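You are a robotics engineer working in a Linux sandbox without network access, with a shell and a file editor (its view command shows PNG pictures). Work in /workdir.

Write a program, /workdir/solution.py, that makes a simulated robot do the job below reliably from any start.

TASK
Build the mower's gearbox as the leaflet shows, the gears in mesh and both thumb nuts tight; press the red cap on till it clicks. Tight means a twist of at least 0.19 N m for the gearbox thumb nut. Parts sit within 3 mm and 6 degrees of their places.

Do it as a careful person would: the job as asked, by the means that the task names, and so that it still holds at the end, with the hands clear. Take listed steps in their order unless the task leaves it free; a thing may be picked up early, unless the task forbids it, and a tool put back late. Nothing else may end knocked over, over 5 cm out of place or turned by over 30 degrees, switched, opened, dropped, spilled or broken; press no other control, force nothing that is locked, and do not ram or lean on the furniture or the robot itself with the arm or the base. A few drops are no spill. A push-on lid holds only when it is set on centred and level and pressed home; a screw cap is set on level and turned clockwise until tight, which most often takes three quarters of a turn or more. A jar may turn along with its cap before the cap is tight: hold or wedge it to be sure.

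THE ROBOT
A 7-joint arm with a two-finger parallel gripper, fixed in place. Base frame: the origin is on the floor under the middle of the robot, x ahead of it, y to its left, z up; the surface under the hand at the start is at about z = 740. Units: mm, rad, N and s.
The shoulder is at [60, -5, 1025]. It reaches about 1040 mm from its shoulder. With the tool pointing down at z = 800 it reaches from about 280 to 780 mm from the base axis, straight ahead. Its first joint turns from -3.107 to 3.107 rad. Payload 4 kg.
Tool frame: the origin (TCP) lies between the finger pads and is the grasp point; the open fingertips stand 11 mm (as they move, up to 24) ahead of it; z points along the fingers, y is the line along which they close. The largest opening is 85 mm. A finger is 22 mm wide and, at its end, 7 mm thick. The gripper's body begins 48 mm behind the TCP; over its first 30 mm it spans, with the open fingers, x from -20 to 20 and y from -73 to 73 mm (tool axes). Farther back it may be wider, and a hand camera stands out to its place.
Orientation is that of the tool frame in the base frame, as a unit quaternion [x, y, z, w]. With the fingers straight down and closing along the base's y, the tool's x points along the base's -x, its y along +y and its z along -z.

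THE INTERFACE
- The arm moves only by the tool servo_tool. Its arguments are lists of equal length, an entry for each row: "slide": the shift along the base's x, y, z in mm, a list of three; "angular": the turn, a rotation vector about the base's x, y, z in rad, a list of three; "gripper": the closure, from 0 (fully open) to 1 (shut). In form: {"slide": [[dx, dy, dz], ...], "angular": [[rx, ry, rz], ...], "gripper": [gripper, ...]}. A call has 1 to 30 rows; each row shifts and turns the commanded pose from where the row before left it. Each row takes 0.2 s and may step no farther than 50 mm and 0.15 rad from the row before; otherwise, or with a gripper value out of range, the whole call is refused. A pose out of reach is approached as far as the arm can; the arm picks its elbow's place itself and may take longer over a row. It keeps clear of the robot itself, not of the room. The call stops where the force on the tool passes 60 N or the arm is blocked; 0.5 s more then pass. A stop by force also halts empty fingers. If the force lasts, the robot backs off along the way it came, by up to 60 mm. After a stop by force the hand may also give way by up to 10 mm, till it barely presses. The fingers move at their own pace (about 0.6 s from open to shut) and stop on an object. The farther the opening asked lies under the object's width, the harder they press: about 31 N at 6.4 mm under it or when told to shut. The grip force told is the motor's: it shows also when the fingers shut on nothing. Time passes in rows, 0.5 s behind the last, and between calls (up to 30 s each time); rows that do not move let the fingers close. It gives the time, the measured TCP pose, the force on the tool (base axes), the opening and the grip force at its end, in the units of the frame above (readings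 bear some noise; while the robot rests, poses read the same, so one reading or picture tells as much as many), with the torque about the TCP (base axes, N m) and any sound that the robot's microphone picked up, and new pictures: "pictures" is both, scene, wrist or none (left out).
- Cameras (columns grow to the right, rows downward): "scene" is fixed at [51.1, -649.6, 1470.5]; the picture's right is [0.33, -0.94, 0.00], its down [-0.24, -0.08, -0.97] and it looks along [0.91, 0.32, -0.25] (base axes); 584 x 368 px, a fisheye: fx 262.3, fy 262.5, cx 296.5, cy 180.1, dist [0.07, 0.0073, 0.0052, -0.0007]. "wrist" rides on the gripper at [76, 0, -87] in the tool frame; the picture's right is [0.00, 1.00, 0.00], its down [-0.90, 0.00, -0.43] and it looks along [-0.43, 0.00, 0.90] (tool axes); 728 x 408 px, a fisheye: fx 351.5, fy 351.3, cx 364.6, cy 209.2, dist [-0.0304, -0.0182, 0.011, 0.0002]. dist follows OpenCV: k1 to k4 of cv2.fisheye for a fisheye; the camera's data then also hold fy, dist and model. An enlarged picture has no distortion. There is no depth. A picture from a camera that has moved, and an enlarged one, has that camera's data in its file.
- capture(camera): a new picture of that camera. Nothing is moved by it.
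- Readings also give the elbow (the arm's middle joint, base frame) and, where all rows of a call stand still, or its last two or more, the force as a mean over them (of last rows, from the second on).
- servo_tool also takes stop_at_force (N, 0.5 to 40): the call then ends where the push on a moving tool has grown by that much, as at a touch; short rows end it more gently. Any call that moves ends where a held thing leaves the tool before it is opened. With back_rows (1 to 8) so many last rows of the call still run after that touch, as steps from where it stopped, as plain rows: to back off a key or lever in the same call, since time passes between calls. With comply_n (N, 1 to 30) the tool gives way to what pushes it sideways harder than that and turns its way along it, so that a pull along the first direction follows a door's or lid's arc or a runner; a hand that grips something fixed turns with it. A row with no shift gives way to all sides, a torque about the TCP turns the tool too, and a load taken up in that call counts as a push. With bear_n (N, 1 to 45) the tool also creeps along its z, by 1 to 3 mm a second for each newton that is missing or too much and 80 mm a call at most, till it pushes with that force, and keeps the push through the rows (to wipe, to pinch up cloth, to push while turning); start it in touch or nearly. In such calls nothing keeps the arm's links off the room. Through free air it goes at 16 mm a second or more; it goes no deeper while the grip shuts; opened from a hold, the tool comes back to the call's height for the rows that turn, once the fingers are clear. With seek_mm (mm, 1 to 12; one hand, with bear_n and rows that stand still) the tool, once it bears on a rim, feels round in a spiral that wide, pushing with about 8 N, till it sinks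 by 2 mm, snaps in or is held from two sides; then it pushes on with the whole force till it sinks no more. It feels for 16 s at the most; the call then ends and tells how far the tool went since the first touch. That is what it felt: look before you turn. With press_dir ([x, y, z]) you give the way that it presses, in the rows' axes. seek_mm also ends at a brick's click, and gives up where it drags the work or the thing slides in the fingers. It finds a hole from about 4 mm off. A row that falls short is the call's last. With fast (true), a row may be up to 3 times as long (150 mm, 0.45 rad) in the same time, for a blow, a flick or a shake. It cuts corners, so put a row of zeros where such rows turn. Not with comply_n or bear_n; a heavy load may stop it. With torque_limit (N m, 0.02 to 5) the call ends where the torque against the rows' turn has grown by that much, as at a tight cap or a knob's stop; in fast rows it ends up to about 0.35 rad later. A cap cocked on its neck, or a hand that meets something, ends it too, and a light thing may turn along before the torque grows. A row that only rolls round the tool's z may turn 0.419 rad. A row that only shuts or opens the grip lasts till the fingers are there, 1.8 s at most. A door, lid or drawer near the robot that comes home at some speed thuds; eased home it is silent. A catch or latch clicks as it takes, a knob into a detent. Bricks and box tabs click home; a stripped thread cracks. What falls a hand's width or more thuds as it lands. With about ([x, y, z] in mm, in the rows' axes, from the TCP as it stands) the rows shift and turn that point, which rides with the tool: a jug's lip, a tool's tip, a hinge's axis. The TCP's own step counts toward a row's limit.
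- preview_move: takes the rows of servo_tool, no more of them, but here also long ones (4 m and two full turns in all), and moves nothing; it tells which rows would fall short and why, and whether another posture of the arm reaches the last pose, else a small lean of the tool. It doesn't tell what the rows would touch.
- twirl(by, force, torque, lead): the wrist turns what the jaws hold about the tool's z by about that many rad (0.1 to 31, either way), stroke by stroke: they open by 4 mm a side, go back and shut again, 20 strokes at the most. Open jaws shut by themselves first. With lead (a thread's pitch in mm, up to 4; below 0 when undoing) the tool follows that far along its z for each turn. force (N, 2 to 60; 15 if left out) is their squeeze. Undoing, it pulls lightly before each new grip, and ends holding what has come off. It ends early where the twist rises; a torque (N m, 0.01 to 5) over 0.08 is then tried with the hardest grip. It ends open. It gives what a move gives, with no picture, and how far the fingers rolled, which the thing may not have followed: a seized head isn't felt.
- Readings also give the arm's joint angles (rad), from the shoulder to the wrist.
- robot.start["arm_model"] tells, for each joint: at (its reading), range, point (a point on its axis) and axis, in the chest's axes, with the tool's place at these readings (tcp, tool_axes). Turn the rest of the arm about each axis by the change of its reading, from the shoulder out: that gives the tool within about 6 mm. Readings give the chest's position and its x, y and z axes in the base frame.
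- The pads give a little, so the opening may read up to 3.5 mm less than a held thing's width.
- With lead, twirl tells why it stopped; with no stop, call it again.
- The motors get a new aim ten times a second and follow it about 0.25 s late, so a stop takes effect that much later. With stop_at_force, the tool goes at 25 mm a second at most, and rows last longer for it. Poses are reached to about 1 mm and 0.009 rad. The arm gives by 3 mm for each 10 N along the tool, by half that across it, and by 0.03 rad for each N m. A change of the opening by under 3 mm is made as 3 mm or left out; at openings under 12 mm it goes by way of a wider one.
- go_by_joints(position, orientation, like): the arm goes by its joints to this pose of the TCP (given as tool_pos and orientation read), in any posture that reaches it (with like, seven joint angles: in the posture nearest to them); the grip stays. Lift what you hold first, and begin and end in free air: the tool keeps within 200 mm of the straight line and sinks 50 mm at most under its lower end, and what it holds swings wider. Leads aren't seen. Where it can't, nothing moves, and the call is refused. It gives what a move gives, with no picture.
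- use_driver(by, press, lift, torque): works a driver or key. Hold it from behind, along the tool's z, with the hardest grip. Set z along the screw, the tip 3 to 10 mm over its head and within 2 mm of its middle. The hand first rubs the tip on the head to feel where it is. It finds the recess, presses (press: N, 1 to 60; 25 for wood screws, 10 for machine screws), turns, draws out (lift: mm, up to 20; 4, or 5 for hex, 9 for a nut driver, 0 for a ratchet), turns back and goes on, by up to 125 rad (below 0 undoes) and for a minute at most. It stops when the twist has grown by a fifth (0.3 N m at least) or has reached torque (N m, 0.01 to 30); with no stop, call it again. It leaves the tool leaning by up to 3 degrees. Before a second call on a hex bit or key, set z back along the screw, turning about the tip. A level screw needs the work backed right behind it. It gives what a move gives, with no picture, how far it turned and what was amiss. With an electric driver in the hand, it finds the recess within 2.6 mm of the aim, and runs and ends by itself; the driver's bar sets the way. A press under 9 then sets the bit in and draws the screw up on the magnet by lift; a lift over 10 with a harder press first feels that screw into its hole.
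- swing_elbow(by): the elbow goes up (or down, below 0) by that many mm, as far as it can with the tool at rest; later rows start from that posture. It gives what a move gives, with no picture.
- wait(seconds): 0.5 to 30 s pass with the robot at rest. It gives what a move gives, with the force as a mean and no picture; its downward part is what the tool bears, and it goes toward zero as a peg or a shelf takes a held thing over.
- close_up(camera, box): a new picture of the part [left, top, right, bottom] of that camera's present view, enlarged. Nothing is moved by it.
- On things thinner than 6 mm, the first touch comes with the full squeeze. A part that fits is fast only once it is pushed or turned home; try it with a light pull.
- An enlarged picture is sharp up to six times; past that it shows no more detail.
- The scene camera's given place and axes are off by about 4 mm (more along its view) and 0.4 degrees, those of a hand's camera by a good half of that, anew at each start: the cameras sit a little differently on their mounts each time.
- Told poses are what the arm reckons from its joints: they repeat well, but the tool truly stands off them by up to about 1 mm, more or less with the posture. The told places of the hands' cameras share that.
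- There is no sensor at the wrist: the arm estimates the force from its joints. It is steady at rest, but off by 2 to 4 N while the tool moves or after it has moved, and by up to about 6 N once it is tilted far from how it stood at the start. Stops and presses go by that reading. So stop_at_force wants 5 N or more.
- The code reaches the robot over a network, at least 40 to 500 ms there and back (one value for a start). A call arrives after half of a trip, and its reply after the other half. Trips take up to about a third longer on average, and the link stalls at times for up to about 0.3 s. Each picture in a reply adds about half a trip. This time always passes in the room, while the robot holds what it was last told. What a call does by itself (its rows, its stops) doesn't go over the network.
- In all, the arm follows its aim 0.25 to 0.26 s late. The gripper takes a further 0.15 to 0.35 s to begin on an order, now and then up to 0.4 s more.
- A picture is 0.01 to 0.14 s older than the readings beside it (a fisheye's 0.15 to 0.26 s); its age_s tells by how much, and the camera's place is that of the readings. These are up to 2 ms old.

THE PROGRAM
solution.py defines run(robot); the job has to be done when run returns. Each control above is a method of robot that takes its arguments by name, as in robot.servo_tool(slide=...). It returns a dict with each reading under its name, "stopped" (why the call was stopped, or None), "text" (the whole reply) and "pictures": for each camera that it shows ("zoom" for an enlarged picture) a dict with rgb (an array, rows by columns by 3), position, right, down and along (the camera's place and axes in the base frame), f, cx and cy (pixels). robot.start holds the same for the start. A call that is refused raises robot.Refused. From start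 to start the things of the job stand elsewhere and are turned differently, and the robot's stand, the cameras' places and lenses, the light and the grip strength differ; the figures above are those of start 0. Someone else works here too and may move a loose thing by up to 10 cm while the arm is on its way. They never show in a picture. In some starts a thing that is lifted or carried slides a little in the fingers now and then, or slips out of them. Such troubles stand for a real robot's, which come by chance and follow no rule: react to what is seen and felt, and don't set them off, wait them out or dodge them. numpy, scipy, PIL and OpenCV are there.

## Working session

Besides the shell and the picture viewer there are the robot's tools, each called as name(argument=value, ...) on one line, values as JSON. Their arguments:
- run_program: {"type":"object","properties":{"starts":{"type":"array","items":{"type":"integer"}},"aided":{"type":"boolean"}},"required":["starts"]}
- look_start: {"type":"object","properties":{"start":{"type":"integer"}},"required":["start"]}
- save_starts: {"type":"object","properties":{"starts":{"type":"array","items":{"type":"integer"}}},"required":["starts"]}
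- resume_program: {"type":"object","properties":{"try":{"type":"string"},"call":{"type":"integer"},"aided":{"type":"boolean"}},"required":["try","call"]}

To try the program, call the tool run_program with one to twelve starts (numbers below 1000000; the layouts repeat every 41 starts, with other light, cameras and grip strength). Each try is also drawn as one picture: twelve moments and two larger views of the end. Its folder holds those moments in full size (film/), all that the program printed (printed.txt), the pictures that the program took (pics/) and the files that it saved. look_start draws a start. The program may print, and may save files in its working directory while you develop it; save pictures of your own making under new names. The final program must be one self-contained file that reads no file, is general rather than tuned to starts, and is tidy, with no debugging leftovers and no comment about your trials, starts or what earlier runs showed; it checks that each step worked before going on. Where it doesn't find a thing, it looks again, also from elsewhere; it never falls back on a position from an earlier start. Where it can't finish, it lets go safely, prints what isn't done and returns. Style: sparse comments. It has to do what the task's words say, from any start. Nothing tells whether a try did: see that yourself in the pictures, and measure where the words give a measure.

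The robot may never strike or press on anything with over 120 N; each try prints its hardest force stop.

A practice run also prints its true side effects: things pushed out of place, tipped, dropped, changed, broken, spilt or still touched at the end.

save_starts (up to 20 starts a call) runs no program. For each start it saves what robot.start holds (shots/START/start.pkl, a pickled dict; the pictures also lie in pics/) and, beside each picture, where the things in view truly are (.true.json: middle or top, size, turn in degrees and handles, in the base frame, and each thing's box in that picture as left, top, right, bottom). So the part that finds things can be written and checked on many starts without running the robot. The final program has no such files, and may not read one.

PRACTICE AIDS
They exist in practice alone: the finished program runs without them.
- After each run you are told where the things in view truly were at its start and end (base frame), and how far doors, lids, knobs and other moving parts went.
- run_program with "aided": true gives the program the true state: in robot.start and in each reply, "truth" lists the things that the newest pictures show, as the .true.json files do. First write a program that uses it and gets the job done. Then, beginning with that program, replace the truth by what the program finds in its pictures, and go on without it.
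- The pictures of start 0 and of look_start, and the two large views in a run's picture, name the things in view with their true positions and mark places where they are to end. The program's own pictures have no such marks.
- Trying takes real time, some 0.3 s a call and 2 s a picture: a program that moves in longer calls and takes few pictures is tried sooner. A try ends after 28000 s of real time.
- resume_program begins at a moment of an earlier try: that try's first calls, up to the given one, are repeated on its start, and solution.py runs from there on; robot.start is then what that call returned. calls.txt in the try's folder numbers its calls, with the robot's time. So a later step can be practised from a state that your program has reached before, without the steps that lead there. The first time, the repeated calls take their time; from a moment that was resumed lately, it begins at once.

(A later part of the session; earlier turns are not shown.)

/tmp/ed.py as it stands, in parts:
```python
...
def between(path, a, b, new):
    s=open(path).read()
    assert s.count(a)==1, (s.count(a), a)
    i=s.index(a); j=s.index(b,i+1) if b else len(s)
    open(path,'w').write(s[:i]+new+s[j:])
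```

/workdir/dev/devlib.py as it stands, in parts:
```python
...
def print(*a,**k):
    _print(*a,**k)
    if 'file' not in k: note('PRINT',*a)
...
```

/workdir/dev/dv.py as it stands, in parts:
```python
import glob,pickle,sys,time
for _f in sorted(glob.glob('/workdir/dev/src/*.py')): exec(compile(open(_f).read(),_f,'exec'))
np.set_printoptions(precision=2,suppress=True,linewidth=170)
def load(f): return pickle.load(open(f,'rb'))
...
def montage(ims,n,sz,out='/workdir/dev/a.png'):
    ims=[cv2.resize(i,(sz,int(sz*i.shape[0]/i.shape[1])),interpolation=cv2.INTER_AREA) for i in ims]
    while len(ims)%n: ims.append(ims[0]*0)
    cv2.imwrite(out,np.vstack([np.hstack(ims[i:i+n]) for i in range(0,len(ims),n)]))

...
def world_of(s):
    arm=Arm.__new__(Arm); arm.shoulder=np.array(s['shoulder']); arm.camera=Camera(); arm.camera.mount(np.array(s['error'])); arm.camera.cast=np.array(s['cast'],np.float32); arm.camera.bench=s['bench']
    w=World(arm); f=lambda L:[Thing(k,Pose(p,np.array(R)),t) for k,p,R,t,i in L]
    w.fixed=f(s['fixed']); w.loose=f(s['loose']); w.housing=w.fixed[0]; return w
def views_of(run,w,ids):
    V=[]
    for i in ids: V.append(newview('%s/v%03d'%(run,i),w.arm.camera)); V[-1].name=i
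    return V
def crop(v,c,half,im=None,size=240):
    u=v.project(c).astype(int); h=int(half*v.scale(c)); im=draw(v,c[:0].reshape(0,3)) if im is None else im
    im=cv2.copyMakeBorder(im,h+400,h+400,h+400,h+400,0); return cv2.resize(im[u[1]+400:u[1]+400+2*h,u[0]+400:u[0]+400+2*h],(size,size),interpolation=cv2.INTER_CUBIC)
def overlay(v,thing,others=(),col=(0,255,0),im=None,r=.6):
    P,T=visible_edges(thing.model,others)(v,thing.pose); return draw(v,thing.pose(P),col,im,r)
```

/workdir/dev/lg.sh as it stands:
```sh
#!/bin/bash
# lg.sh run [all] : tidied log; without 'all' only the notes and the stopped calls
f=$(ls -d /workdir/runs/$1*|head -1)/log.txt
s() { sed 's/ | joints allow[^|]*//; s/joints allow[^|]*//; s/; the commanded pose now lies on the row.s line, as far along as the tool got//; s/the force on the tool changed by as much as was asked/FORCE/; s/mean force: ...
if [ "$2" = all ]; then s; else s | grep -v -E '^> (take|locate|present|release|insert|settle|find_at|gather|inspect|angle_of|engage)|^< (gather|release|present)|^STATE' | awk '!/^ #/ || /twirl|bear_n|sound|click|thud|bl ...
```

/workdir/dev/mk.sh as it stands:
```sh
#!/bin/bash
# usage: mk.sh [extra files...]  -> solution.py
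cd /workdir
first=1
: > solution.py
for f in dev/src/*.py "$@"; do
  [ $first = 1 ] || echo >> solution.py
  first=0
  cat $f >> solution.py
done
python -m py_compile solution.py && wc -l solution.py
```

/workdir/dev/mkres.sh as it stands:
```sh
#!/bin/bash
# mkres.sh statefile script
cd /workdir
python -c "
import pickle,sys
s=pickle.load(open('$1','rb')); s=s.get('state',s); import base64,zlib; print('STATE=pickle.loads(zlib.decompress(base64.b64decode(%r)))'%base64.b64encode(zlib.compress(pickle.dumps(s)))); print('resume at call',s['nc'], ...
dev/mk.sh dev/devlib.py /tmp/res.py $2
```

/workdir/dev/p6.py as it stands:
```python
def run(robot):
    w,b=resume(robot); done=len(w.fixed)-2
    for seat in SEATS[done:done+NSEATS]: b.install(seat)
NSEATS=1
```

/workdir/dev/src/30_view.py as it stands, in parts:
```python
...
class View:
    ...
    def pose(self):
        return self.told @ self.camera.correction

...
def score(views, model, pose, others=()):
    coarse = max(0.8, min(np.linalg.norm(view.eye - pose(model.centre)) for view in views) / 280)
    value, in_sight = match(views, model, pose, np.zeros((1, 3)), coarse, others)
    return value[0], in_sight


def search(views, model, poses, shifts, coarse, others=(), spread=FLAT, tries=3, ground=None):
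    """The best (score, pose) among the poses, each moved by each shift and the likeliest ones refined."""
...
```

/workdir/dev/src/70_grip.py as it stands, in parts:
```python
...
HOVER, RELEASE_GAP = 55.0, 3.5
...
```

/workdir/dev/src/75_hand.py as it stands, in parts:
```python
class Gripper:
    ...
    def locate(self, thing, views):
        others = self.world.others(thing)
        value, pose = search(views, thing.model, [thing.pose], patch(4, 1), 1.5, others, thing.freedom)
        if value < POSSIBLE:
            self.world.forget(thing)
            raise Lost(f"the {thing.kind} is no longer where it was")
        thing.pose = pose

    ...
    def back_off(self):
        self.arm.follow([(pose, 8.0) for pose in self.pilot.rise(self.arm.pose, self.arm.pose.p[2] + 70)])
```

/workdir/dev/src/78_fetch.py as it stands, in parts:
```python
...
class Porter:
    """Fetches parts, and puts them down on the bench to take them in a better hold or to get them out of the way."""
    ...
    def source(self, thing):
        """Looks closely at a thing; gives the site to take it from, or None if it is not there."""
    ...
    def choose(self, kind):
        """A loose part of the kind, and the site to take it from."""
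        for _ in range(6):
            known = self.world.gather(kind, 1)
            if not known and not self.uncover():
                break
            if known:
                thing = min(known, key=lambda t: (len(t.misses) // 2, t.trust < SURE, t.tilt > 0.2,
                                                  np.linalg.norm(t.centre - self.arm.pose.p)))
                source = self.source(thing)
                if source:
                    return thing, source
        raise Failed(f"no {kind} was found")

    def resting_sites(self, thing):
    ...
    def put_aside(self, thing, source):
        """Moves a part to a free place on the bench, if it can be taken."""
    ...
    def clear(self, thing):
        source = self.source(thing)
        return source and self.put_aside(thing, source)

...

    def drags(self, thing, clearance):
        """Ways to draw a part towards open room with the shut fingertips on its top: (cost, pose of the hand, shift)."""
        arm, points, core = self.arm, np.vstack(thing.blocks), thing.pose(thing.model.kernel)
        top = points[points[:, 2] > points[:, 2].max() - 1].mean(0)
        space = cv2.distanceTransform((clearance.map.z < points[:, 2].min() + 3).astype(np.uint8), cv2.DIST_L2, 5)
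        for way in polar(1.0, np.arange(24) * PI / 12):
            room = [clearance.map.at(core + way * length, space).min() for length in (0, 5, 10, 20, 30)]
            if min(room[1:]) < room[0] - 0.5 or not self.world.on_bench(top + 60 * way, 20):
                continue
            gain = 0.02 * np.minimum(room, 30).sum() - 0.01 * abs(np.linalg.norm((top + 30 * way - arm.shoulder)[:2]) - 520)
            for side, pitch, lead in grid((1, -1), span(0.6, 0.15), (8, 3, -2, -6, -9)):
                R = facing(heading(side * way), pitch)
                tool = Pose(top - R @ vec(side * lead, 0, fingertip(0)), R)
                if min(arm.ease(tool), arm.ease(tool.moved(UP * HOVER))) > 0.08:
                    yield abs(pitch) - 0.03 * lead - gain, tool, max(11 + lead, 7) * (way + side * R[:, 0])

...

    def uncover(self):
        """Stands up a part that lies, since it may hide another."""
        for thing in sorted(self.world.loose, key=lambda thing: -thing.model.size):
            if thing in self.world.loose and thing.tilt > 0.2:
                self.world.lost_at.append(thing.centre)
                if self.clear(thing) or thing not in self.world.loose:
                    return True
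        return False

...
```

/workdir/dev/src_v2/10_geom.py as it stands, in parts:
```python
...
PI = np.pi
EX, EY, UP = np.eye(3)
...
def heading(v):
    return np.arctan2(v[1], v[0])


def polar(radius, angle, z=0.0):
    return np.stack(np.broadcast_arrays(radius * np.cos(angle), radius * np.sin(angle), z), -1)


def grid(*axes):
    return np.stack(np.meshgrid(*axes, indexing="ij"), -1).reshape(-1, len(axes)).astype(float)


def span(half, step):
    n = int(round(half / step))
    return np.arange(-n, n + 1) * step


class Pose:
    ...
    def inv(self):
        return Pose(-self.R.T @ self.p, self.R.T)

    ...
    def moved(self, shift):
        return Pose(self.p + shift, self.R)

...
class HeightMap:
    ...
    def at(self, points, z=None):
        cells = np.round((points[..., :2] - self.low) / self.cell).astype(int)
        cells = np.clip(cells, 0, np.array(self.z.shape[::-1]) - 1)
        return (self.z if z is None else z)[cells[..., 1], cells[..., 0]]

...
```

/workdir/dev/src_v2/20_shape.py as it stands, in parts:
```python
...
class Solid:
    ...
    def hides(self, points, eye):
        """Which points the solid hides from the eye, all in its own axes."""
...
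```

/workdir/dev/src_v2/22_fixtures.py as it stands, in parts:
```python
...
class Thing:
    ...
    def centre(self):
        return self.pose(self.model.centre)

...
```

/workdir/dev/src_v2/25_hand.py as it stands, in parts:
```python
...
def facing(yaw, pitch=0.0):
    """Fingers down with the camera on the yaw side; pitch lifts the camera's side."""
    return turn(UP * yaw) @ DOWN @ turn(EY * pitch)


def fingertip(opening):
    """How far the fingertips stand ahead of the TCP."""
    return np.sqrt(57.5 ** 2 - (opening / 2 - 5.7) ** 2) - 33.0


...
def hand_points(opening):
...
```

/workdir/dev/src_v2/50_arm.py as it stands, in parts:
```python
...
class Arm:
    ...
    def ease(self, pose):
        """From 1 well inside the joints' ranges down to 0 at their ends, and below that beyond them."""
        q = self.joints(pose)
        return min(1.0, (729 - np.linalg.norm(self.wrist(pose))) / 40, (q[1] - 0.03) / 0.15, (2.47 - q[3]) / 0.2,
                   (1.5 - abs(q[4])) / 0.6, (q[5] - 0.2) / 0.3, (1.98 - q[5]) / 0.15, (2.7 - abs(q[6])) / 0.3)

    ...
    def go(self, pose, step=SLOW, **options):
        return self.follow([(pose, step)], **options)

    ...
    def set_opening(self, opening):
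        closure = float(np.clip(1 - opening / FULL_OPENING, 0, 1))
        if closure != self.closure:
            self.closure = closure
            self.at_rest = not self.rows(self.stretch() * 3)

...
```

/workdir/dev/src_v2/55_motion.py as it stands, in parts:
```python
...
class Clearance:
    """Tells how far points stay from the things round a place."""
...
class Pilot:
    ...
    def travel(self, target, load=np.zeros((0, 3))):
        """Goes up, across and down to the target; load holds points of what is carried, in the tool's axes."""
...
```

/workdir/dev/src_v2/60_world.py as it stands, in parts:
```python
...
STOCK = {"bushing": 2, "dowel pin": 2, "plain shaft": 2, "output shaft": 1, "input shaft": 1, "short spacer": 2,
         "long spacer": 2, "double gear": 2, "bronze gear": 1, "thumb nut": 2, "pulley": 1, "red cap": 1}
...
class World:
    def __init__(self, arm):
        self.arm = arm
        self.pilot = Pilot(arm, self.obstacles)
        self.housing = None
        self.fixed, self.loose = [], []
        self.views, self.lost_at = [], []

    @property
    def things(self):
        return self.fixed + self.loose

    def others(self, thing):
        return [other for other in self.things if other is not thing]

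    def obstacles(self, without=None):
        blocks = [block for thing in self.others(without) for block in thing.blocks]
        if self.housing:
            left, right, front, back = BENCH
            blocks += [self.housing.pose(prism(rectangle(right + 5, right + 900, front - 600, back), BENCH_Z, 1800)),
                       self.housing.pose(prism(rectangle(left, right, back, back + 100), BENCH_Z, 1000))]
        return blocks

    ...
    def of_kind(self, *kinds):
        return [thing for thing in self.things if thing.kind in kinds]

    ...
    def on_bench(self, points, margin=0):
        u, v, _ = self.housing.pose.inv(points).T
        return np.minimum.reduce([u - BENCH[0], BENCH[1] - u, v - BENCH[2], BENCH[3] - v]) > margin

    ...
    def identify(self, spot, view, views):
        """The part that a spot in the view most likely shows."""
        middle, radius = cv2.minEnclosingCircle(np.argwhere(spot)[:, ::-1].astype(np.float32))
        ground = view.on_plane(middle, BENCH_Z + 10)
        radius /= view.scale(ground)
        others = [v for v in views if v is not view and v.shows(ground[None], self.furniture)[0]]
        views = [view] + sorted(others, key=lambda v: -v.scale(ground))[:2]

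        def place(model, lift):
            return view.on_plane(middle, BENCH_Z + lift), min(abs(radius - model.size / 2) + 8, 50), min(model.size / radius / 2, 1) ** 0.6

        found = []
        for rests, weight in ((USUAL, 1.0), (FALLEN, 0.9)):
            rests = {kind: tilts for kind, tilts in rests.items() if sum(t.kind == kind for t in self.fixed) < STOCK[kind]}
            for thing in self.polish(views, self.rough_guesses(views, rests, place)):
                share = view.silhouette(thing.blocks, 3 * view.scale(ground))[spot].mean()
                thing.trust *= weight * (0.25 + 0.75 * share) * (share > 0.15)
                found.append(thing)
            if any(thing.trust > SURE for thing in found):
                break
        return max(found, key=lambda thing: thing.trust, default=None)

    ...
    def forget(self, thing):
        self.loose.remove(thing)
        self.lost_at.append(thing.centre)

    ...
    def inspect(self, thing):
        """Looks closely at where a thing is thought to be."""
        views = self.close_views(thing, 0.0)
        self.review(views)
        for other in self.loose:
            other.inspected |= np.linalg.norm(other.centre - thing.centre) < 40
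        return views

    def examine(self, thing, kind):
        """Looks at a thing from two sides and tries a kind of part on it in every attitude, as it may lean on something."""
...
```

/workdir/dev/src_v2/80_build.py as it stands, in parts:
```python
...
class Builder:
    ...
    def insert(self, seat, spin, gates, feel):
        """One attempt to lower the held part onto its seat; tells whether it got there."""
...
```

View /workdir/dev/a.png

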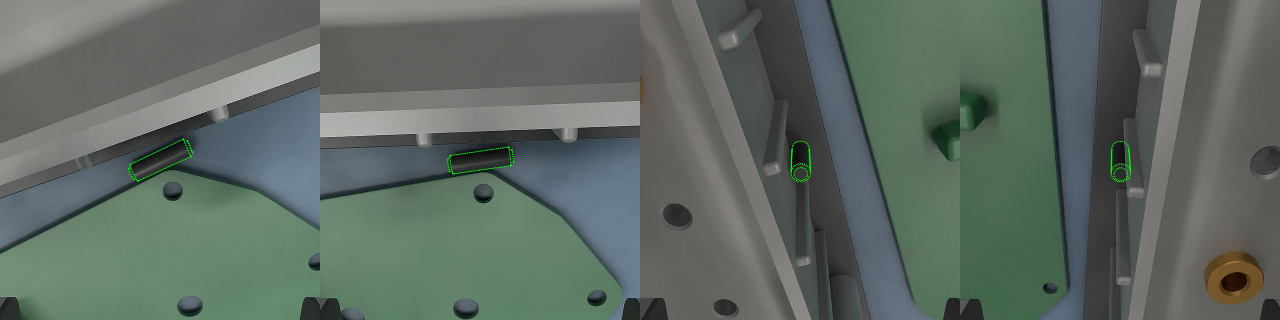

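```bash
cd /workdir; cat > /tmp/e.py <<'E'
import sys; sys.path.insert(0,'/workdir/dev'); from ed import *
S='/workdir/dev/src/'
between(S+'78_fetch.py','    def drags(self, thing, clearance):','    def uncover(self):','''    def ways_out(self, thing, clearance):
        """The directions in which a part can slide or roll, with what it gains in room and reach."""
        core = thing.pose(thing.model.kernel)
        space = cv2.distanceTransform((clearance.map.z < core[:, 2].min()).astype(np.uint8), cv2.DIST_L2, 5)
        for way in polar(1.0, np.arange(24) * PI / 12):
            room = np.minimum([clearance.map.at(core + way * length, space).min() for length in range(0, 50, 5)], 30)
            strain = [max(abs(np.linalg.norm((thing.centre + way * length - self.arm.shoulder)[:2]) - 520), 150) for length in (0, 40)]
            gain = room.mean() - room[0] + 0.3 * (strain[0] - strain[1])
            if room[:5].min() > room[0] - 1 and gain > 0 and self.world.on_bench(thing.centre + 60 * way, 20):
                yield way, gain

    def drags(self, thing, clearance):
        """Ways to draw a part along with the shut fingertips on its top, as (cost, pose of the hand, shift)."""
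        points, ways = np.vstack(thing.blocks), list(self.ways_out(thing, clearance))
        top = points[points[:, 2] > points[:, 2].max() - 1].mean(0)
        for yaw, pitch, x in grid(np.arange(24) * PI / 12, span(0.6, 0.15), (0, 5, -5, 9, -9, 11, -11)):
            tool = Pose(top, facing(yaw, pitch)) @ Pose((-x, 0, -fingertip(0)))
            if min(self.arm.ease(tool), self.arm.ease(tool.moved(UP * HOVER))) > 0.08 and clearance(tool(hand_points(0))):
                for way, gain in ways:
                    along, across, _ = way @ tool.R
                    pad = min((11 + x * np.sign(along)) / (abs(along) + 1e-3), 7 / (abs(across) + 1e-3))
                    rolling = abs(np.cross(way, thing.pose.axis)[2])
                    length = min(2 * pad / rolling, 35) if rolling > 0.1 else 30
                    yield abs(pitch) + 0.03 * abs(x) - np.log(1e-3 + gain * length * (2 - rolling)), tool, way * length

    def dislodge(self, thing):
        """Draws a part away from what it stands or lies against."""
        arm, clearance = self.arm, Clearance(self.world.obstacles(thing), thing.centre)
        for _, tool, shift in sorted(self.drags(thing, clearance), key=lambda drag: drag[0]):
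            if all(clearance(tool.moved(share * shift)(hand_points(0))) for share in (0.3, 0.6, 1)):
                self.world.pilot.travel(tool.moved(UP * 30))
                arm.set_opening(0)
                arm.go(tool.moved(UP * 5), 5.0, stop_at_force=8)
                arm.go(tool.moved(UP * -4), 1.0, stop_at_force=6)
                arm.shift(shift, 2.5, bear_n=6, press_dir=[0, 0, -1])
                self.gripper.back_off()
                thing.pose = thing.pose.moved(shift / 2)
                thing.examined_as.clear()
                self.world.inspect(thing)
                return True
        return False

''')
E
python /tmp/e.py; cat > dev/t6.py <<'E'
from dv import *
for f in ('022_start6/state_03.pkl','022_start7/v100.pkl'):
    d=load('/workdir/runs/'+f); w=world_of(d.get('state',d)); P=Porter(w,None); H=w.housing.pose
    th=w.of_kind('dowel pin')[-1]; t0=time.time(); cl=Clearance(w.obstacles(th),th.centre); print(H.inv(th.centre),np.degrees(heading(th.pose.axis)-H.yaw))
    D=sorted(P.drags(th,cl),key=lambda d:d[0]); n=0
    for c,tool,shift in D:
        if all(cl(tool.moved(s*shift)(hand_points(0))) for s in (0.3,.6,1)):
            print('%.2f'%c,H.inv(tool.p),H.R.T@tool.axis,H.R.T@tool.R[:,0],H.R.T@shift,tool.inv(th.centre)); n+=1
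            if n>3: break
    print(len(D),time.time()-t0)
E
python dev/t6.py; dev/mkres.sh runs/022_start6/state_03.pkl dev/p6.py
```

```text
[127.89 -60.8  762.  ] -27.871042742646765
-6.16 [138.11 -78.5  793.02] [-0.22  0.38 -0.9 ] [-0.45  0.78  0.43] [  7.76 -28.98   0.  ] [ 4.91 -0.   36.82]
-6.16 [138.11 -78.5  793.02] [-0.22  0.38 -0.9 ] [ 0.45 -0.78 -0.43] [  7.76 -28.98   0.  ] [-4.91  0.   36.82]
-6.14 [138.11 -78.5  793.02] [-0.22  0.38 -0.9 ] [-0.45  0.78  0.43] [ 15.   -25.98   0.  ] [ 4.91 -0.   36.82]
-6.14 [138.11 -78.5  793.02] [-0.22  0.38 -0.9 ] [ 0.45 -0.78 -0.43] [ 15.   -25.98   0.  ] [-4.91  0.   36.82]
22 0.30414509773254395
[127.6  -82.07 743.55] 186.19060180102662
-4.74 [127.6  -87.07 771.5 ] [ 0.  0. -1.] [-0.  1.  0.] [-35.    -0.01   0.  ] [ 5.    0.   27.95]
-4.62 [127.6  -91.07 771.5 ] [ 0.  0. -1.] [-0.  1.  0.] [-35.    -0.01   0.  ] [ 9.    0.   27.95]
-4.62 [129.93 -90.76 771.5 ] [ 0.  0. -1.] [-0.26  0.97  0.  ] [-35.    -0.01   0.  ] [ 9.    0.   27.95]
-4.62 [129.93 -90.76 771.5 ] [ 0.  0. -1.] [ 0.26 -0.97  0.  ] [-35.    -0.01   0.  ] [-9.   -0.   27.95]
22 0.30377888679504395
2403 solution.pyresume at call 205
```

resume_program(try="022_start6", call=205, aided=true)

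```text
start 6: the program ran to its end; ended at 2248 s after 640 calls; force stops 0; side effects: none; picture: runs/023_start6/film.png
truly, at the start (base frame, mm): bronze bushing middle [331.0, 138.0, 751.0], turned 170.0 degrees; plain shaft middle [508.0, -293.0, 788.0], turned -92.0 degrees; dowel pin middle [459.0, -98.0, 762.0], turned -31.0 degrees; bronze bushing middle [383.0, 181.0, 751.0], turned 16.0 degrees; plain shaft middle [507.0, -336.0, 788.0], turned -92.0 degrees; dowel pin middle [398.0, -294.0, 754.0], turned -128.0 degrees; double gear middle [484.0, 200.0, 752.0], turned 91.0 degrees; long spacer middle [273.0, 143.0, 751.0], turned -2.0 degrees; long spacer middle [628.0, 324.0, 751.0], turned 150.0 degrees; double gear middle [345.0, 341.0, 752.0], turned 21.0 degrees; short spacer middle [319.0, 240.0, 744.0], turned 29.0 degrees; input shaft middle [390.0, -424.0, 794.0], turned -104.0 degrees; output shaft middle [568.0, -334.0, 780.0], turned 158.0 degrees; bronze gear middle [321.0, -323.0, 749.0], turned -90.0 degrees; gearbox cover middle [363.0, -96.0, 752.0], turned -89.0 degrees; belt pulley middle [642.0, -377.0, 749.0], turned -103.0 degrees
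truly, at the end (base frame, mm): bronze bushing middle [520.0, -150.0, 767.0], turned 126.0 degrees; plain shaft middle [508.0, -293.0, 788.0], turned -92.0 degrees; dowel pin middle [581.0, -165.0, 829.0], turned -50.0 degrees; bronze bushing middle [520.0, 30.0, 767.0], turned -104.0 degrees; plain shaft middle [507.0, -336.0, 788.0], turned -92.0 degrees; dowel pin middle [459.0, -10.0, 829.0], turned 142.0 degrees; short spacer middle [605.0, -129.0, 744.0], turned 73.0 degrees; double gear middle [484.0, 200.0, 752.0], turned 91.0 degrees; long spacer middle [273.0, 143.0, 751.0], turned -2.0 degrees; long spacer middle [628.0, 324.0, 751.0], turned 150.0 degrees; double gear middle [345.0, 341.0, 752.0], turned 21.0 degrees; short spacer middle [319.0, 240.0, 744.0], turned 29.0 degrees; input shaft middle [390.0, -424.0, 794.0], turned -104.0 degrees; output shaft middle [568.0, -334.0, 780.0], turned 158.0 degrees; bronze gear middle [321.0, -323.0, 749.0], turned -90.0 degrees; gearbox cover middle [363.0, -96.0, 752.0], turned -89.0 degrees
Trouble: there is no way to take the dowel pin.
Trouble: the dowel pin is no longer where it was.
Trouble: the dowel pin is no longer where it was.
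Trouble: the dowel pin is no longer where it was.
```

```bash
cd /workdir; dev/lg.sh 023_start6 all | grep -E "^(< dislodge|< take|! take|< put_aside|PRINT|< examine|< make_room|< settle|< hunt)|bear_n" | cut -c1-200 | head -60
```

```text
< put_aside False <dowel pin [128. -61.1 762. ] tilt 0 trust 0.74> true [128.4 -61.1 762. ] tilt 0 z [748.0, 776.0] yaw 59 13s
< make_room False <dowel pin [128. -61.1 762. ] tilt 0 trust 0.74> true [128.4 -61.1 762. ] tilt 0 z [748.0, 776.0] yaw 59 0s
 #221 t533 13 rows [-29. -7.8 0. ] [0. 0. 0.] g1.00 {'bear_n': 6, 'press_dir': [0, 0, -1]} -> [ 146.3 -107.2 784.8] F [0.9, 1.3, 0.4] w 0.0 25.5 
< dislodge True <dowel pin [127.5 -72.7 762. ] tilt 0 trust 0.17> true [135.4 -78.1 750. ] tilt 121 z [739.0, 761.0] yaw -3 21s
< examine None <thumb nut [-86.9 -17.1 751.5] tilt 79 trust 0.61> no truth 11s
< examine None <thumb nut [-227.1 127.9 751.3] tilt 80 trust 0.72> no truth 11s
< hunt [<dowel pin [ 56. -60. 762.] tilt 0 trust 0.25> <dowel pin [ 44. -280. 754.] tilt 0 trust 0.24> <dowel pin [ 62. -8. 784.] tilt 0 trust 0.24>] 1s
< examine None <dowel pin [ 64.1 -60.5 749.5] tilt 94 trust 0.30> true [135.4 -78.1 750. ] tilt 121 z [739.0, 761.0] yaw -3 14s
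< examine None <dowel pin [ 41.7 -288.7 749.4] tilt 117 trust 0.31> true [135.4 -78.1 750. ] tilt 121 z [739.0, 761.0] yaw -3 9s
< examine None <dowel pin [ 60.2 4.3 783.6] tilt 24 trust 0.25> true [ 40.4 -61.1 829. ] tilt 0 z [815.0, 843.0] yaw 232 9s
< hunt [<dowel pin [244. -62. 752.] tilt 90 trust 0.22> <dowel pin [116. -70. 752.] tilt 90 trust 0.22>] 5s
< examine None <dowel pin [257.5 -55.4 767.4] tilt 155 trust 0.25> true [135.4 -78.1 750. ] tilt 121 z [739.0, 761.0] yaw -3 12s
< examine None <dowel pin [124.1 -59.5 824.6] tilt 90 trust 0.28> true [135.4 -78.1 750. ] tilt 121 z [739.0, 761.0] yaw -3 14s
< hunt [<dowel pin [242. 42. 762.] tilt 0 trust 0.34> <dowel pin [258. -72. 762.] tilt 0 trust 0.34> <dowel pin [ 68. -214. 759.] tilt 0 trust 0.30>] 3s
< examine None <dowel pin [242.8 40.5 768.9] tilt 168 trust 0.35> true [135.4 -78.1 750. ] tilt 121 z [739.0, 761.0] yaw -3 12s
< examine None <dowel pin [253.8 -57.7 768.8] tilt 22 trust 0.25> true [135.4 -78.1 750. ] tilt 121 z [739.0, 761.0] yaw -3 14s
< examine None <dowel pin [ 70.6 -216.3 755.6] tilt 157 trust 0.29> true [135.4 -78.1 750. ] tilt 121 z [739.0, 761.0] yaw -3 11s
< hunt [<dowel pin [ 62. -60. 752.] tilt 90 trust 0.28> <dowel pin [-52. 14. 752.] tilt 90 trust 0.25>] 25s
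< examine None <dowel pin [ 62.2 -61.2 751.9] tilt 90 trust 0.25> true [135.4 -78.1 750. ] tilt 121 z [739.0, 761.0] yaw -3 18s
< examine None <dowel pin [-44.6 29.6 756.5] tilt 109 trust 0.24> true [ 40.4 -61.1 829. ] tilt 0 z [815.0, 843.0] yaw 232 11s
< examine None <dowel pin [135.3 -78.7 750.5] tilt 59 trust 0.54> true [135.4 -78.1 750. ] tilt 121 z [739.0, 761.0] yaw -3 24s
< put_aside False <dowel pin [135.7 -78.6 750.4] tilt 59 trust 0.52> true [135.4 -78.1 750. ] tilt 121 z [739.0, 761.0] yaw -3 5s
< examine None <plain shaft [178.6 -67.6 753.9] tilt 90 trust 0.50> true [323.4 -12.1 788. ] tilt 0 z [748.0, 828.0] yaw -2 10s
< put_aside False <plain shaft [178.6 -67.6 753.9] tilt 90 trust 0.50> true [323.4 -12.1 788. ] tilt 0 z [748.0, 828.0] yaw -2 7s
< make_room False <dowel pin [135.8 -78.6 750.4] tilt 59 trust 0.50> true [135.4 -78.1 750. ] tilt 121 z [739.0, 761.0] yaw -3 19s
< dislodge False <dowel pin [135.8 -78.6 750.4] tilt 59 trust 0.50> true [135.4 -78.1 750. ] tilt 121 z [739.0, 761.0] yaw -3 0s
< examine None <dowel pin [135.4 -78.4 750.4] tilt 60 trust 0.53> true [135.4 -78.1 750. ] tilt 121 z [739.0, 761.0] yaw -3 14s
< put_aside False <dowel pin [135.5 -78.3 750.3] tilt 60 trust 0.53> true [135.4 -78.1 750. ] tilt 121 z [739.0, 761.0] yaw -3 4s
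< put_aside False <plain shaft [178.1 -69.6 753.9] tilt 90 trust 0.40> true [323.4 -12.1 788. ] tilt 0 z [748.0, 828.0] yaw -2 6s
< make_room False <dowel pin [135.5 -78.5 750.3] tilt 60 trust 0.56> true [135.4 -78.1 750. ] tilt 121 z [739.0, 761.0] yaw -3 10s
< dislodge False <dowel pin [135.5 -78.5 750.3] tilt 60 trust 0.56> true [135.4 -78.1 750. ] tilt 121 z [739.0, 761.0] yaw -3 0s
< examine None <dowel pin [135.3 -78.3 750.1] tilt 61 trust 0.55> true [135.4 -78.1 750. ] tilt 121 z [739.0, 761.0] yaw -3 14s
< put_aside False <dowel pin [135.5 -78.5 750. ] tilt 60 trust 0.50> true [135.4 -78.1 750. ] tilt 121 z [739.0, 761.0] yaw -3 5s
< put_aside False <plain shaft [178.5 -69.9 753.8] tilt 89 trust 0.43> true [323.4 -12.1 788. ] tilt 0 z [748.0, 828.0] yaw -2 7s
< make_room False <dowel pin [135.1 -78.7 750. ] tilt 60 trust 0.52> true [135.4 -78.1 750. ] tilt 121 z [739.0, 761.0] yaw -3 10s
< dislodge False <dowel pin [135.1 -78.7 750. ] tilt 60 trust 0.52> true [135.4 -78.1 750. ] tilt 121 z [739.0, 761.0] yaw -3 0s
< examine None <dowel pin [135.3 -78.4 749.9] tilt 60 trust 0.56> true [135.4 -78.1 750. ] tilt 121 z [739.0, 761.0] yaw -3 15s
< put_aside False <dowel pin [135.2 -78.6 749.9] tilt 60 trust 0.54> true [135.4 -78.1 750. ] tilt 121 z [739.0, 761.0] yaw -3 5s
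< put_aside False <plain shaft [179. -69.6 753.9] tilt 90 trust 0.41> true [323.4 -12.1 788. ] tilt 0 z [748.0, 828.0] yaw -2 7s
< make_room False <dowel pin [135.4 -78.4 749.9] tilt 60 trust 0.50> true [135.4 -78.1 750. ] tilt 121 z [739.0, 761.0] yaw -3 10s
< dislodge False <dowel pin [135.4 -78.4 749.9] tilt 60 trust 0.50> true [135.4 -78.1 750. ] tilt 121 z [739.0, 761.0] yaw -3 0s
< examine None <dowel pin [135.2 -78.4 749.7] tilt 60 trust 0.57> true [135.4 -78.1 750. ] tilt 121 z [739.0, 761.0] yaw -3 14s
< put_aside False <dowel pin [135.1 -78.3 749.7] tilt 60 trust 0.54> true [135.4 -78.1 750. ] tilt 121 z [739.0, 761.0] yaw -3 5s
< put_aside False <plain shaft [178.1 -69.8 753.8] tilt 89 trust 0.42> true [323.4 -12.1 788. ] tilt 0 z [748.0, 828.0] yaw -2 7s
< make_room False <dowel pin [134.7 -78.6 749.7] tilt 60 trust 0.52> true [135.4 -78.1 750. ] tilt 121 z [739.0, 761.0] yaw -3 9s
< dislodge False <dowel pin [134.7 -78.6 749.7] tilt 60 trust 0.52> true [135.4 -78.1 750. ] tilt 121 z [739.0, 761.0] yaw -3 0s
< examine None <dowel pin [135.4 -78.4 749.6] tilt 60 trust 0.57> true [135.4 -78.1 750. ] tilt 121 z [739.0, 761.0] yaw -3 14s
< put_aside False <dowel pin [135.2 -78.3 749.6] tilt 60 trust 0.54> true [135.4 -78.1 750. ] tilt 121 z [739.0, 761.0] yaw -3 5s
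< put_aside False <plain shaft [177.6 -69.2 753.8] tilt 89 trust 0.39> true [323.4 -12.1 788. ] tilt 0 z [748.0, 828.0] yaw -2 7s
< make_room False <dowel pin [135. -78.5 749.6] tilt 60 trust 0.57> true [135.4 -78.1 750. ] tilt 121 z [739.0, 761.0] yaw -3 10s
< dislodge False <dowel pin [135. -78.5 749.6] tilt 60 trust 0.57> true [135.4 -78.1 750. ] tilt 121 z [739.0, 761.0] yaw -3 0s
< examine None <dowel pin [135.2 -78.3 749.7] tilt 60 trust 0.58> true [135.4 -78.1 750. ] tilt 121 z [739.0, 761.0] yaw -3 14s
< put_aside False <dowel pin [135.2 -78.3 749.7] tilt 60 trust 0.50> true [135.4 -78.1 750. ] tilt 121 z [739.0, 761.0] yaw -3 5s
< put_aside False <plain shaft [177.3 -69.5 753.8] tilt 89 trust 0.37> true [323.4 -12.1 788. ] tilt 0 z [748.0, 828.0] yaw -2 6s
< make_room False <dowel pin [134.8 -78.7 749.7] tilt 60 trust 0.55> true [135.4 -78.1 750. ] tilt 121 z [739.0, 761.0] yaw -3 10s
< dislodge False <dowel pin [134.8 -78.7 749.7] tilt 60 trust 0.55> true [135.4 -78.1 750. ] tilt 121 z [739.0, 761.0] yaw -3 0s
PRINT Trouble: there is no way to take the dowel pin.
< examine None <dowel pin [135.1 -78.3 749.7] tilt 61 trust 0.58> true [135.4 -78.1 750. ] tilt 121 z [739.0, 761.0] yaw -3 12s
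< put_aside False <dowel pin [135.1 -78.6 749.7] tilt 60 trust 0.52> true [135.4 -78.1 750. ] tilt 121 z [739.0, 761.0] yaw -3 5s
< put_aside False <plain shaft [177.6 -69.2 753.8] tilt 89 trust 0.35> true [323.4 -12.1 788. ] tilt 0 z [748.0, 828.0] yaw -2 6s
```

```bash
cd /workdir; cat > /tmp/e.py <<'E'
import sys; sys.path.insert(0,'/workdir/dev'); from ed import *
S='/workdir/dev/src/'
sub(S+'78_fetch.py','''                thing.pose = thing.pose.moved(shift / 2)
                thing.examined_as.clear()
                self.world.inspect(thing)
''','''                thing.pose = thing.pose.moved(0.7 * shift)
                self.world.examine(thing, thing.kind)
''')
sub(S+'78_fetch.py','''        source = self.source(thing)
        return source and self.put_aside(thing, source)
''','''        source = self.source(thing)
        if source and self.world.is_surplus(thing):
            self.world.forget(thing)
        return thing in self.world.loose and self.put_aside(thing, source)
''')
sub(S+'60_world.py','''    @property
    def furniture(self):''','''    def is_surplus(self, thing):
        """Whether all the parts of its kind are accounted for by likelier ones."""
        def merit(part):
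            return part.trust + (part in self.fixed) + 0.2 * (part.tilt < 0.1)

        return sum(other is not thing and merit(other) > merit(thing) for other in self.of_kind(thing.kind)) >= STOCK[thing.kind]

    @property
    def furniture(self):''')
sub(S+'60_world.py','''                thing.trust *= weight * (0.25 + 0.75 * share) * (share > 0.15)
''','''                thing.trust *= weight * (0.25 + 0.75 * share) * (share > 0.15)
                thing.trust *= 0.75 if self.is_surplus(thing) else 1
''')
E
python /tmp/e.py;  dev/lg.sh 023_start6 all | grep -E "^(> take|< take|! take|< put_aside T|PRINT|< examine None <dowel|< locate|! locate)" | tail -22 | cut -c1-200; dev/mkres.sh runs/022_start6/state_03.pkl dev/p6.py
```

```text
> take <dowel pin [135.2 -78.4 749.7] tilt 120 trust 0.46> <plan 4.59 lean -60 x 4 holdcost 1.99 open 24>
! locate Lost('the dowel pin is no longer where it was')
! take Lost('the dowel pin is no longer where it was')
PRINT Trouble: the dowel pin is no longer where it was.
< examine None <dowel pin [253.7 -58.4 769.2] tilt 21 trust 0.27> true [135.4 -78.1 750. ] tilt 121 z [739.0, 761.0] yaw -3 13s
< examine None <dowel pin [123.1 -0.1 782.6] tilt 146 trust 0.21> true [135.4 -78.1 750. ] tilt 121 z [739.0, 761.0] yaw -3 10s
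< examine None <dowel pin [153.3 -56.6 762. ] tilt 0 trust 0.36> true [135.4 -78.1 750. ] tilt 121 z [739.0, 761.0] yaw -3 13s
< examine None <dowel pin [ 62. -289.1 747.7] tilt 118 trust 0.30> true [135.4 -78.1 750. ] tilt 121 z [739.0, 761.0] yaw -3 9s
< examine None <dowel pin [257.1 -55.2 769.2] tilt 25 trust 0.23> true [135.4 -78.1 750. ] tilt 121 z [739.0, 761.0] yaw -3 10s
< examine None <dowel pin [263.9 37.9 752. ] tilt 90 trust 0.15> true [135.4 -78.1 750. ] tilt 121 z [739.0, 761.0] yaw -3 14s
< examine None <dowel pin [154.7 -14.8 839.6] tilt 29 trust 0.33> true [135.4 -78.1 750. ] tilt 121 z [739.0, 761.0] yaw -3 32s
< examine None <dowel pin [135.1 -78.5 749.7] tilt 118 trust 0.56> true [135.4 -78.1 750. ] tilt 121 z [739.0, 761.0] yaw -3 12s
> take <dowel pin [135.2 -78.5 749.6] tilt 119 trust 0.47> <plan 2.06 lean 70 x -9 holdcost 1.21 open 24>
< locate None <dowel pin [135.2 -78.2 749.7] tilt 119 trust 0.47> true [135.4 -78.1 750. ] tilt 121 z [739.0, 761.0] yaw -3 0s
< locate None <dowel pin [135. -78.3 749.7] tilt 119 trust 0.47> true [135.4 -78.1 750. ] tilt 121 z [739.0, 761.0] yaw -3 0s
< take None <dowel pin [135. -78.2 749.8] tilt 120 trust 0.47> true [135.4 -78.1 750. ] tilt 121 z [739.0, 761.0] yaw -3 11s
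< put_aside True <dowel pin [ 520. -220. 744.] tilt 90 trust 0.47> true [ 520.4 -220.1 775. ] tilt 91 z [770.0, 780.0] yaw 10 25s
< examine None <dowel pin [ 520.4 -219.5 743.9] tilt 90 trust 0.66> true [ 520.4 -220.1 744. ] tilt 90 z [739.0, 749.0] yaw 11 10s
> take <dowel pin [ 520.4 -219.5 743.8] tilt 90 trust 0.63> <plan 3.38 lean 28 x -9 holdcost 1.43 open 24>
< locate None <dowel pin [ 520.5 -219.2 743.9] tilt 90 trust 0.63> true [ 520.4 -220.1 744. ] tilt 90 z [739.0, 749.0] yaw 11 0s
< locate None <dowel pin [ 520.6 -219.3 743.8] tilt 90 trust 0.63> true [ 520.4 -220.1 744. ] tilt 90 z [739.0, 749.0] yaw 11 0s
< take None <dowel pin [ 520.5 -219.2 743.6] tilt 89 trust 0.63> true [ 520.4 -220.1 744. ] tilt 90 z [739.0, 749.0] yaw 11 9s
2412 solution.pyresume at call 205
```

```bash
cd /workdir; dev/lg.sh 023_start6 all | grep -B1 -E "^! locate" | grep '^>' | cut -c1-150; cat > dev/t6.py <<'E'
from dv import *
import subprocess,re
L=subprocess.run("dev/lg.sh 023_start6 all | grep -B1 -E '^! locate' | grep '^>'",shell=True,capture_output=True,text=True,cwd='/workdir').stdout
ims=[]
for i in map(int,re.findall(r'\[v(\d+)\]',L)):
    d=load('/workdir/runs/023_start6/v%03d.pkl'%i); w=world_of(d['state']); th=min(w.of_kind('dowel pin'),key=lambda t:np.linalg.norm(w.housing.pose.inv(t.centre)-(135,-78,750)))
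    for v in views_of('/workdir/runs/023_start6',w,[i]):
        ims.append(crop(v,th.centre,30,overlay(v,th,w.others(th)),320)); print(score([v],th.model,th.pose,w.others(th)),[t.kind for t in w.others(th) if t.hides(th.centre[None],v.eye)[0]])
montage(ims,4,320)
E
python dev/t6.py
```

```text
> locate <dowel pin [135.5 -78.6 750. ] tilt 60 trust 0.47> [v141]
> locate <dowel pin [135.3 -78.1 750. ] tilt 60 trust 0.46> [v147]
> locate <dowel pin [135.2 -78.4 749.7] tilt 120 trust 0.46> [v154]
(np.float64(0.0), np.float64(0.0)) ['housing']
(np.float64(0.0), np.float64(0.0)) ['housing']
(np.float64(0.0), np.float64(0.0)) ['housing']
```

View /workdir/dev/a.png

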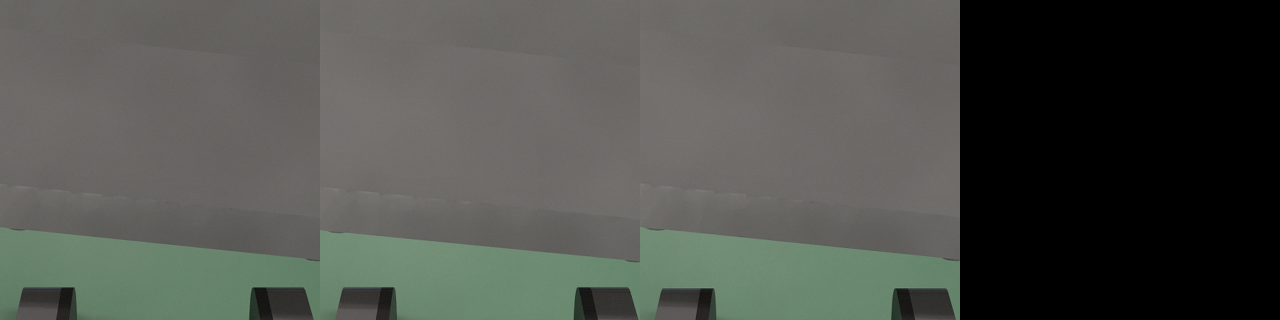

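```bash
cd /workdir; cat > /tmp/e.py <<'E'
import sys; sys.path.insert(0,'/workdir/dev'); from ed import *
S='/workdir/dev/src/'
sub(S+'75_hand.py','''        others = self.world.others(thing)
        value, pose = search(''','''        others = self.world.others(thing)
        if score(views, thing.model, thing.pose, others)[1] < 0.3:
            return
        value, pose = search(''')
E
python /tmp/e.py; dev/mkres.sh runs/022_start6/state_03.pkl dev/p6.py
```

```text
2414 solution.pyresume at call 205
```

resume_program(try="022_start6", call=205, aided=true)

```text
start 6: the program crashed; ended at 1142 s after 223 calls; force stops 6, the hardest at 69 N; side effects: none; picture: runs/024_start6/film.png
truly, at the start (base frame, mm): bronze bushing middle [331.0, 138.0, 751.0], turned 170.0 degrees; plain shaft middle [508.0, -293.0, 788.0], turned -92.0 degrees; dowel pin middle [459.0, -98.0, 762.0], turned -31.0 degrees; bronze bushing middle [383.0, 181.0, 751.0], turned 16.0 degrees; plain shaft middle [507.0, -336.0, 788.0], turned -92.0 degrees; dowel pin middle [398.0, -294.0, 754.0], turned -128.0 degrees; double gear middle [484.0, 200.0, 752.0], turned 91.0 degrees; long spacer middle [273.0, 143.0, 751.0], turned -2.0 degrees; long spacer middle [628.0, 324.0, 751.0], turned 150.0 degrees; double gear middle [345.0, 341.0, 752.0], turned 21.0 degrees; short spacer middle [319.0, 240.0, 744.0], turned 29.0 degrees; input shaft middle [390.0, -424.0, 794.0], turned -104.0 degrees; output shaft middle [568.0, -334.0, 780.0], turned 158.0 degrees; bronze gear middle [321.0, -323.0, 749.0], turned -90.0 degrees; gearbox cover middle [363.0, -96.0, 752.0], turned -89.0 degrees; belt pulley middle [642.0, -377.0, 749.0], turned -103.0 degrees
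truly, at the end (base frame, mm): bronze bushing middle [520.0, -150.0, 767.0], turned 126.0 degrees; plain shaft middle [508.0, -293.0, 788.0], turned -92.0 degrees; dowel pin middle [436.0, -10.0, 744.0], turned -17.0 degrees; bronze bushing middle [520.0, 30.0, 767.0], turned -104.0 degrees; plain shaft middle [507.0, -336.0, 788.0], turned -92.0 degrees; dowel pin middle [459.0, -10.0, 829.0], turned 142.0 degrees; double gear middle [484.0, 200.0, 752.0], turned 91.0 degrees; long spacer middle [273.0, 143.0, 751.0], turned -2.0 degrees; long spacer middle [628.0, 324.0, 751.0], turned 150.0 degrees; double gear middle [345.0, 341.0, 752.0], turned 21.0 degrees; short spacer middle [319.0, 240.0, 744.0], turned 29.0 degrees; input shaft middle [390.0, -424.0, 794.0], turned -104.0 degrees; output shaft middle [568.0, -334.0, 780.0], turned 158.0 degrees; bronze gear middle [321.0, -323.0, 749.0], turned -90.0 degrees; gearbox cover middle [363.0, -96.0, 752.0], turned -89.0 degrees; belt pulley middle [642.0, -377.0, 749.0], turned -103.0 degrees
Trouble: there is no way to take the dowel pin.
Trouble: the hand did not get through (stopped in row 2: the force on the tool passed its limit at 69 N (the readings are from after the stop); the commanded pose is now the measured one).
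Trouble: the hand did not get through (stopped in row 2: the force on the tool passed its limit at 66 N (the readings are from after the stop); the commanded pose is now the measured one).
Trouble: the hand did not get through (stopped in row 2: the force on the tool passed its limit at 67 N (the readings are from after the stop); the commanded pose is now the measured one).
Trouble: the hand did not get through (stopped in row 2: the force on the tool passed its limit at 67 N (the readings are from after the stop); the commanded pose is now the measured one).
Trouble: the hand did not get through (stopped in row 2: the force on the tool passed its limit at 68 N (the readings are from after the stop); the commanded pose is now the measured one).
Trouble: the hand did not get through (stopped in row 2: the force on the tool passed its limit at 66 N (the readings are from after the stop); the commanded pose is now the measured one).
Traceback (most recent call last):
  File "solution.py", line 2413, in run
    for seat in SEATS[done:done+NSEATS]: b.install(seat)
                                         ~~~~~~~~~^^^^^^
  File "solution.py", line 2397, in install
    k=SEATS.index(seat); note('=====',k,seat.kind,'t',self.arm.reading['time']); _install(self,seat); save_state(self.world,'%02d'%(k+1))
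                                                                                 ~~~~~~~~^^^^^^^^^^^
  File "solution.py", line 2272, in install
    raise Failed(f"the {seat.kind} could not be fitted")
<run_path>.Failed: the dowel pin could not be fitted
```

```bash
cd /workdir; dev/lg.sh 024_start6 all | grep -E "^(< dislodge|> take|! take|< put_aside|PRINT|< examine|< make_room|< settle|< hunt)|bear_n" | cut -c1-180 | head -30;  dev/mkres.sh runs/022_start7/v100.pkl dev/p6.py
```

```text
< put_aside False <dowel pin [127.9 -61.1 762. ] tilt 0 trust 0.73> true [128.4 -61.1 762. ] tilt 0 z [748.0, 776.0] yaw 59 13s
< make_room False <dowel pin [127.9 -61.1 762. ] tilt 0 trust 0.73> true [128.4 -61.1 762. ] tilt 0 z [748.0, 776.0] yaw 59 0s
 #224 t543 13 rows [-29. -7.8 0. ] [0. 0. 0.] g1.00 {'bear_n': 6, 'press_dir': [0, 0, -1]} -> [ 146.1 -107.5 782.7] F [-0.4, 0.3, 0.5] w 0.0 25.0 
< examine None <dowel pin [115.7 -82.8 744.9] tilt 77 trust 0.48> true [115.4 -85.1 744. ] tilt 90 z [738.0, 750.0] yaw 254 13s
< dislodge True <dowel pin [115.7 -82.8 744.9] tilt 77 trust 0.48> true [115.4 -85.1 744. ] tilt 90 z [738.0, 750.0] yaw 254 32s
< put_aside False <dowel pin [116. -82.6 744.9] tilt 77 trust 0.46> true [115.4 -85.1 744. ] tilt 90 z [738.0, 750.0] yaw 254 3s
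< make_room False <dowel pin [116. -82.6 744.9] tilt 77 trust 0.46> true [115.4 -85.1 744. ] tilt 90 z [738.0, 750.0] yaw 254 0s
< dislodge False <dowel pin [116. -82.6 744.9] tilt 77 trust 0.46> true [115.4 -85.1 744. ] tilt 90 z [738.0, 750.0] yaw 254 0s
< examine None <dowel pin [114.1 -84.9 748. ] tilt 113 trust 0.47> true [115.4 -85.1 744. ] tilt 90 z [738.0, 750.0] yaw 254 16s
< put_aside False <dowel pin [115.9 -81.4 748. ] tilt 113 trust 0.43> true [115.4 -85.1 744. ] tilt 90 z [738.0, 750.0] yaw 254 4s
< make_room False <dowel pin [115.9 -81.4 748. ] tilt 113 trust 0.43> true [115.4 -85.1 744. ] tilt 90 z [738.0, 750.0] yaw 254 0s
< dislodge False <dowel pin [115.9 -81.4 748. ] tilt 113 trust 0.43> true [115.4 -85.1 744. ] tilt 90 z [738.0, 750.0] yaw 254 0s
< examine None <dowel pin [115. -84.2 744.7] tilt 90 trust 0.54> true [115.4 -85.1 744. ] tilt 90 z [738.0, 750.0] yaw 254 17s
< put_aside False <dowel pin [115.3 -84.8 744.7] tilt 90 trust 0.35> true [115.4 -85.1 744. ] tilt 90 z [738.0, 750.0] yaw 254 4s
< make_room False <dowel pin [115.3 -84.8 744.7] tilt 90 trust 0.35> true [115.4 -85.1 744. ] tilt 90 z [738.0, 750.0] yaw 254 0s
 #270 t678 15 rows [ 0. 35. 0.] [0. 0. 0.] g1.00 {'bear_n': 6, 'press_dir': [0, 0, -1]} -> [ 81.7 -89.9 771.5] F [0.2, -2.6, 5.1] w 0.0 24.9 
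< examine None <dowel pin [ 91.9 -83.3 744.5] tilt 90 trust 0.56> true [ 92.4 -83.1 744. ] tilt 90 z [738.0, 749.0] yaw 254 16s
< dislodge True <dowel pin [ 91.9 -83.3 744.5] tilt 90 trust 0.56> true [ 92.4 -83.1 744. ] tilt 90 z [738.0, 749.0] yaw 254 26s
< put_aside False <dowel pin [ 93.3 -79.3 744.5] tilt 90 trust 0.41> true [ 92.4 -83.1 744. ] tilt 90 z [738.0, 749.0] yaw 254 4s
< make_room False <dowel pin [ 93.3 -79.3 744.5] tilt 90 trust 0.41> true [ 92.4 -83.1 744. ] tilt 90 z [738.0, 749.0] yaw 254 0s
 #292 t741 12 rows [-7.3 27.2 0. ] [0. 0. 0.] g1.00 {'bear_n': 6, 'press_dir': [0, 0, -1]} -> [ 65.5 -95.3 771. ] F [-0.4, 0.0, 5.3] w 0.0 25.4 
< examine None <dowel pin [ 78. -84.6 744.1] tilt 90 trust 0.56> true [ 78.4 -85.1 744. ] tilt 90 z [739.0, 749.0] yaw 253 15s
< dislodge True <dowel pin [ 78. -84.6 744.1] tilt 90 trust 0.56> true [ 78.4 -85.1 744. ] tilt 90 z [739.0, 749.0] yaw 253 24s
< put_aside False <dowel pin [ 78.1 -84.6 744.1] tilt 90 trust 0.53> true [ 78.4 -85.1 744. ] tilt 90 z [739.0, 749.0] yaw 253 3s
< make_room False <dowel pin [ 78.1 -84.6 744.1] tilt 90 trust 0.53> true [ 78.4 -85.1 744. ] tilt 90 z [739.0, 749.0] yaw 253 0s
< dislodge False <dowel pin [ 78.1 -84.6 744.1] tilt 90 trust 0.53> true [ 78.4 -85.1 744. ] tilt 90 z [739.0, 749.0] yaw 253 0s
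< examine None <dowel pin [ 77.9 -84.9 743.5] tilt 86 trust 0.61> true [ 78.4 -85.1 744. ] tilt 90 z [739.0, 749.0] yaw 253 14s
< put_aside False <dowel pin [ 77.7 -85.1 743.5] tilt 86 trust 0.54> true [ 78.4 -85.1 744. ] tilt 90 z [739.0, 749.0] yaw 253 3s
< make_room False <dowel pin [ 77.7 -85.1 743.5] tilt 86 trust 0.54> true [ 78.4 -85.1 744. ] tilt 90 z [739.0, 749.0] yaw 253 0s
 #325 t829 15 rows [ 0. 35. 0.] [0. 0. 0.] g1.00 {'bear_n': 6, 'press_dir': [0, 0, -1]} -> [ 53.9 -92.8 771.3] F [1.8, -3.8, 6.2] w 0.0 25.2 
2414 solution.pyresume at call 428
```

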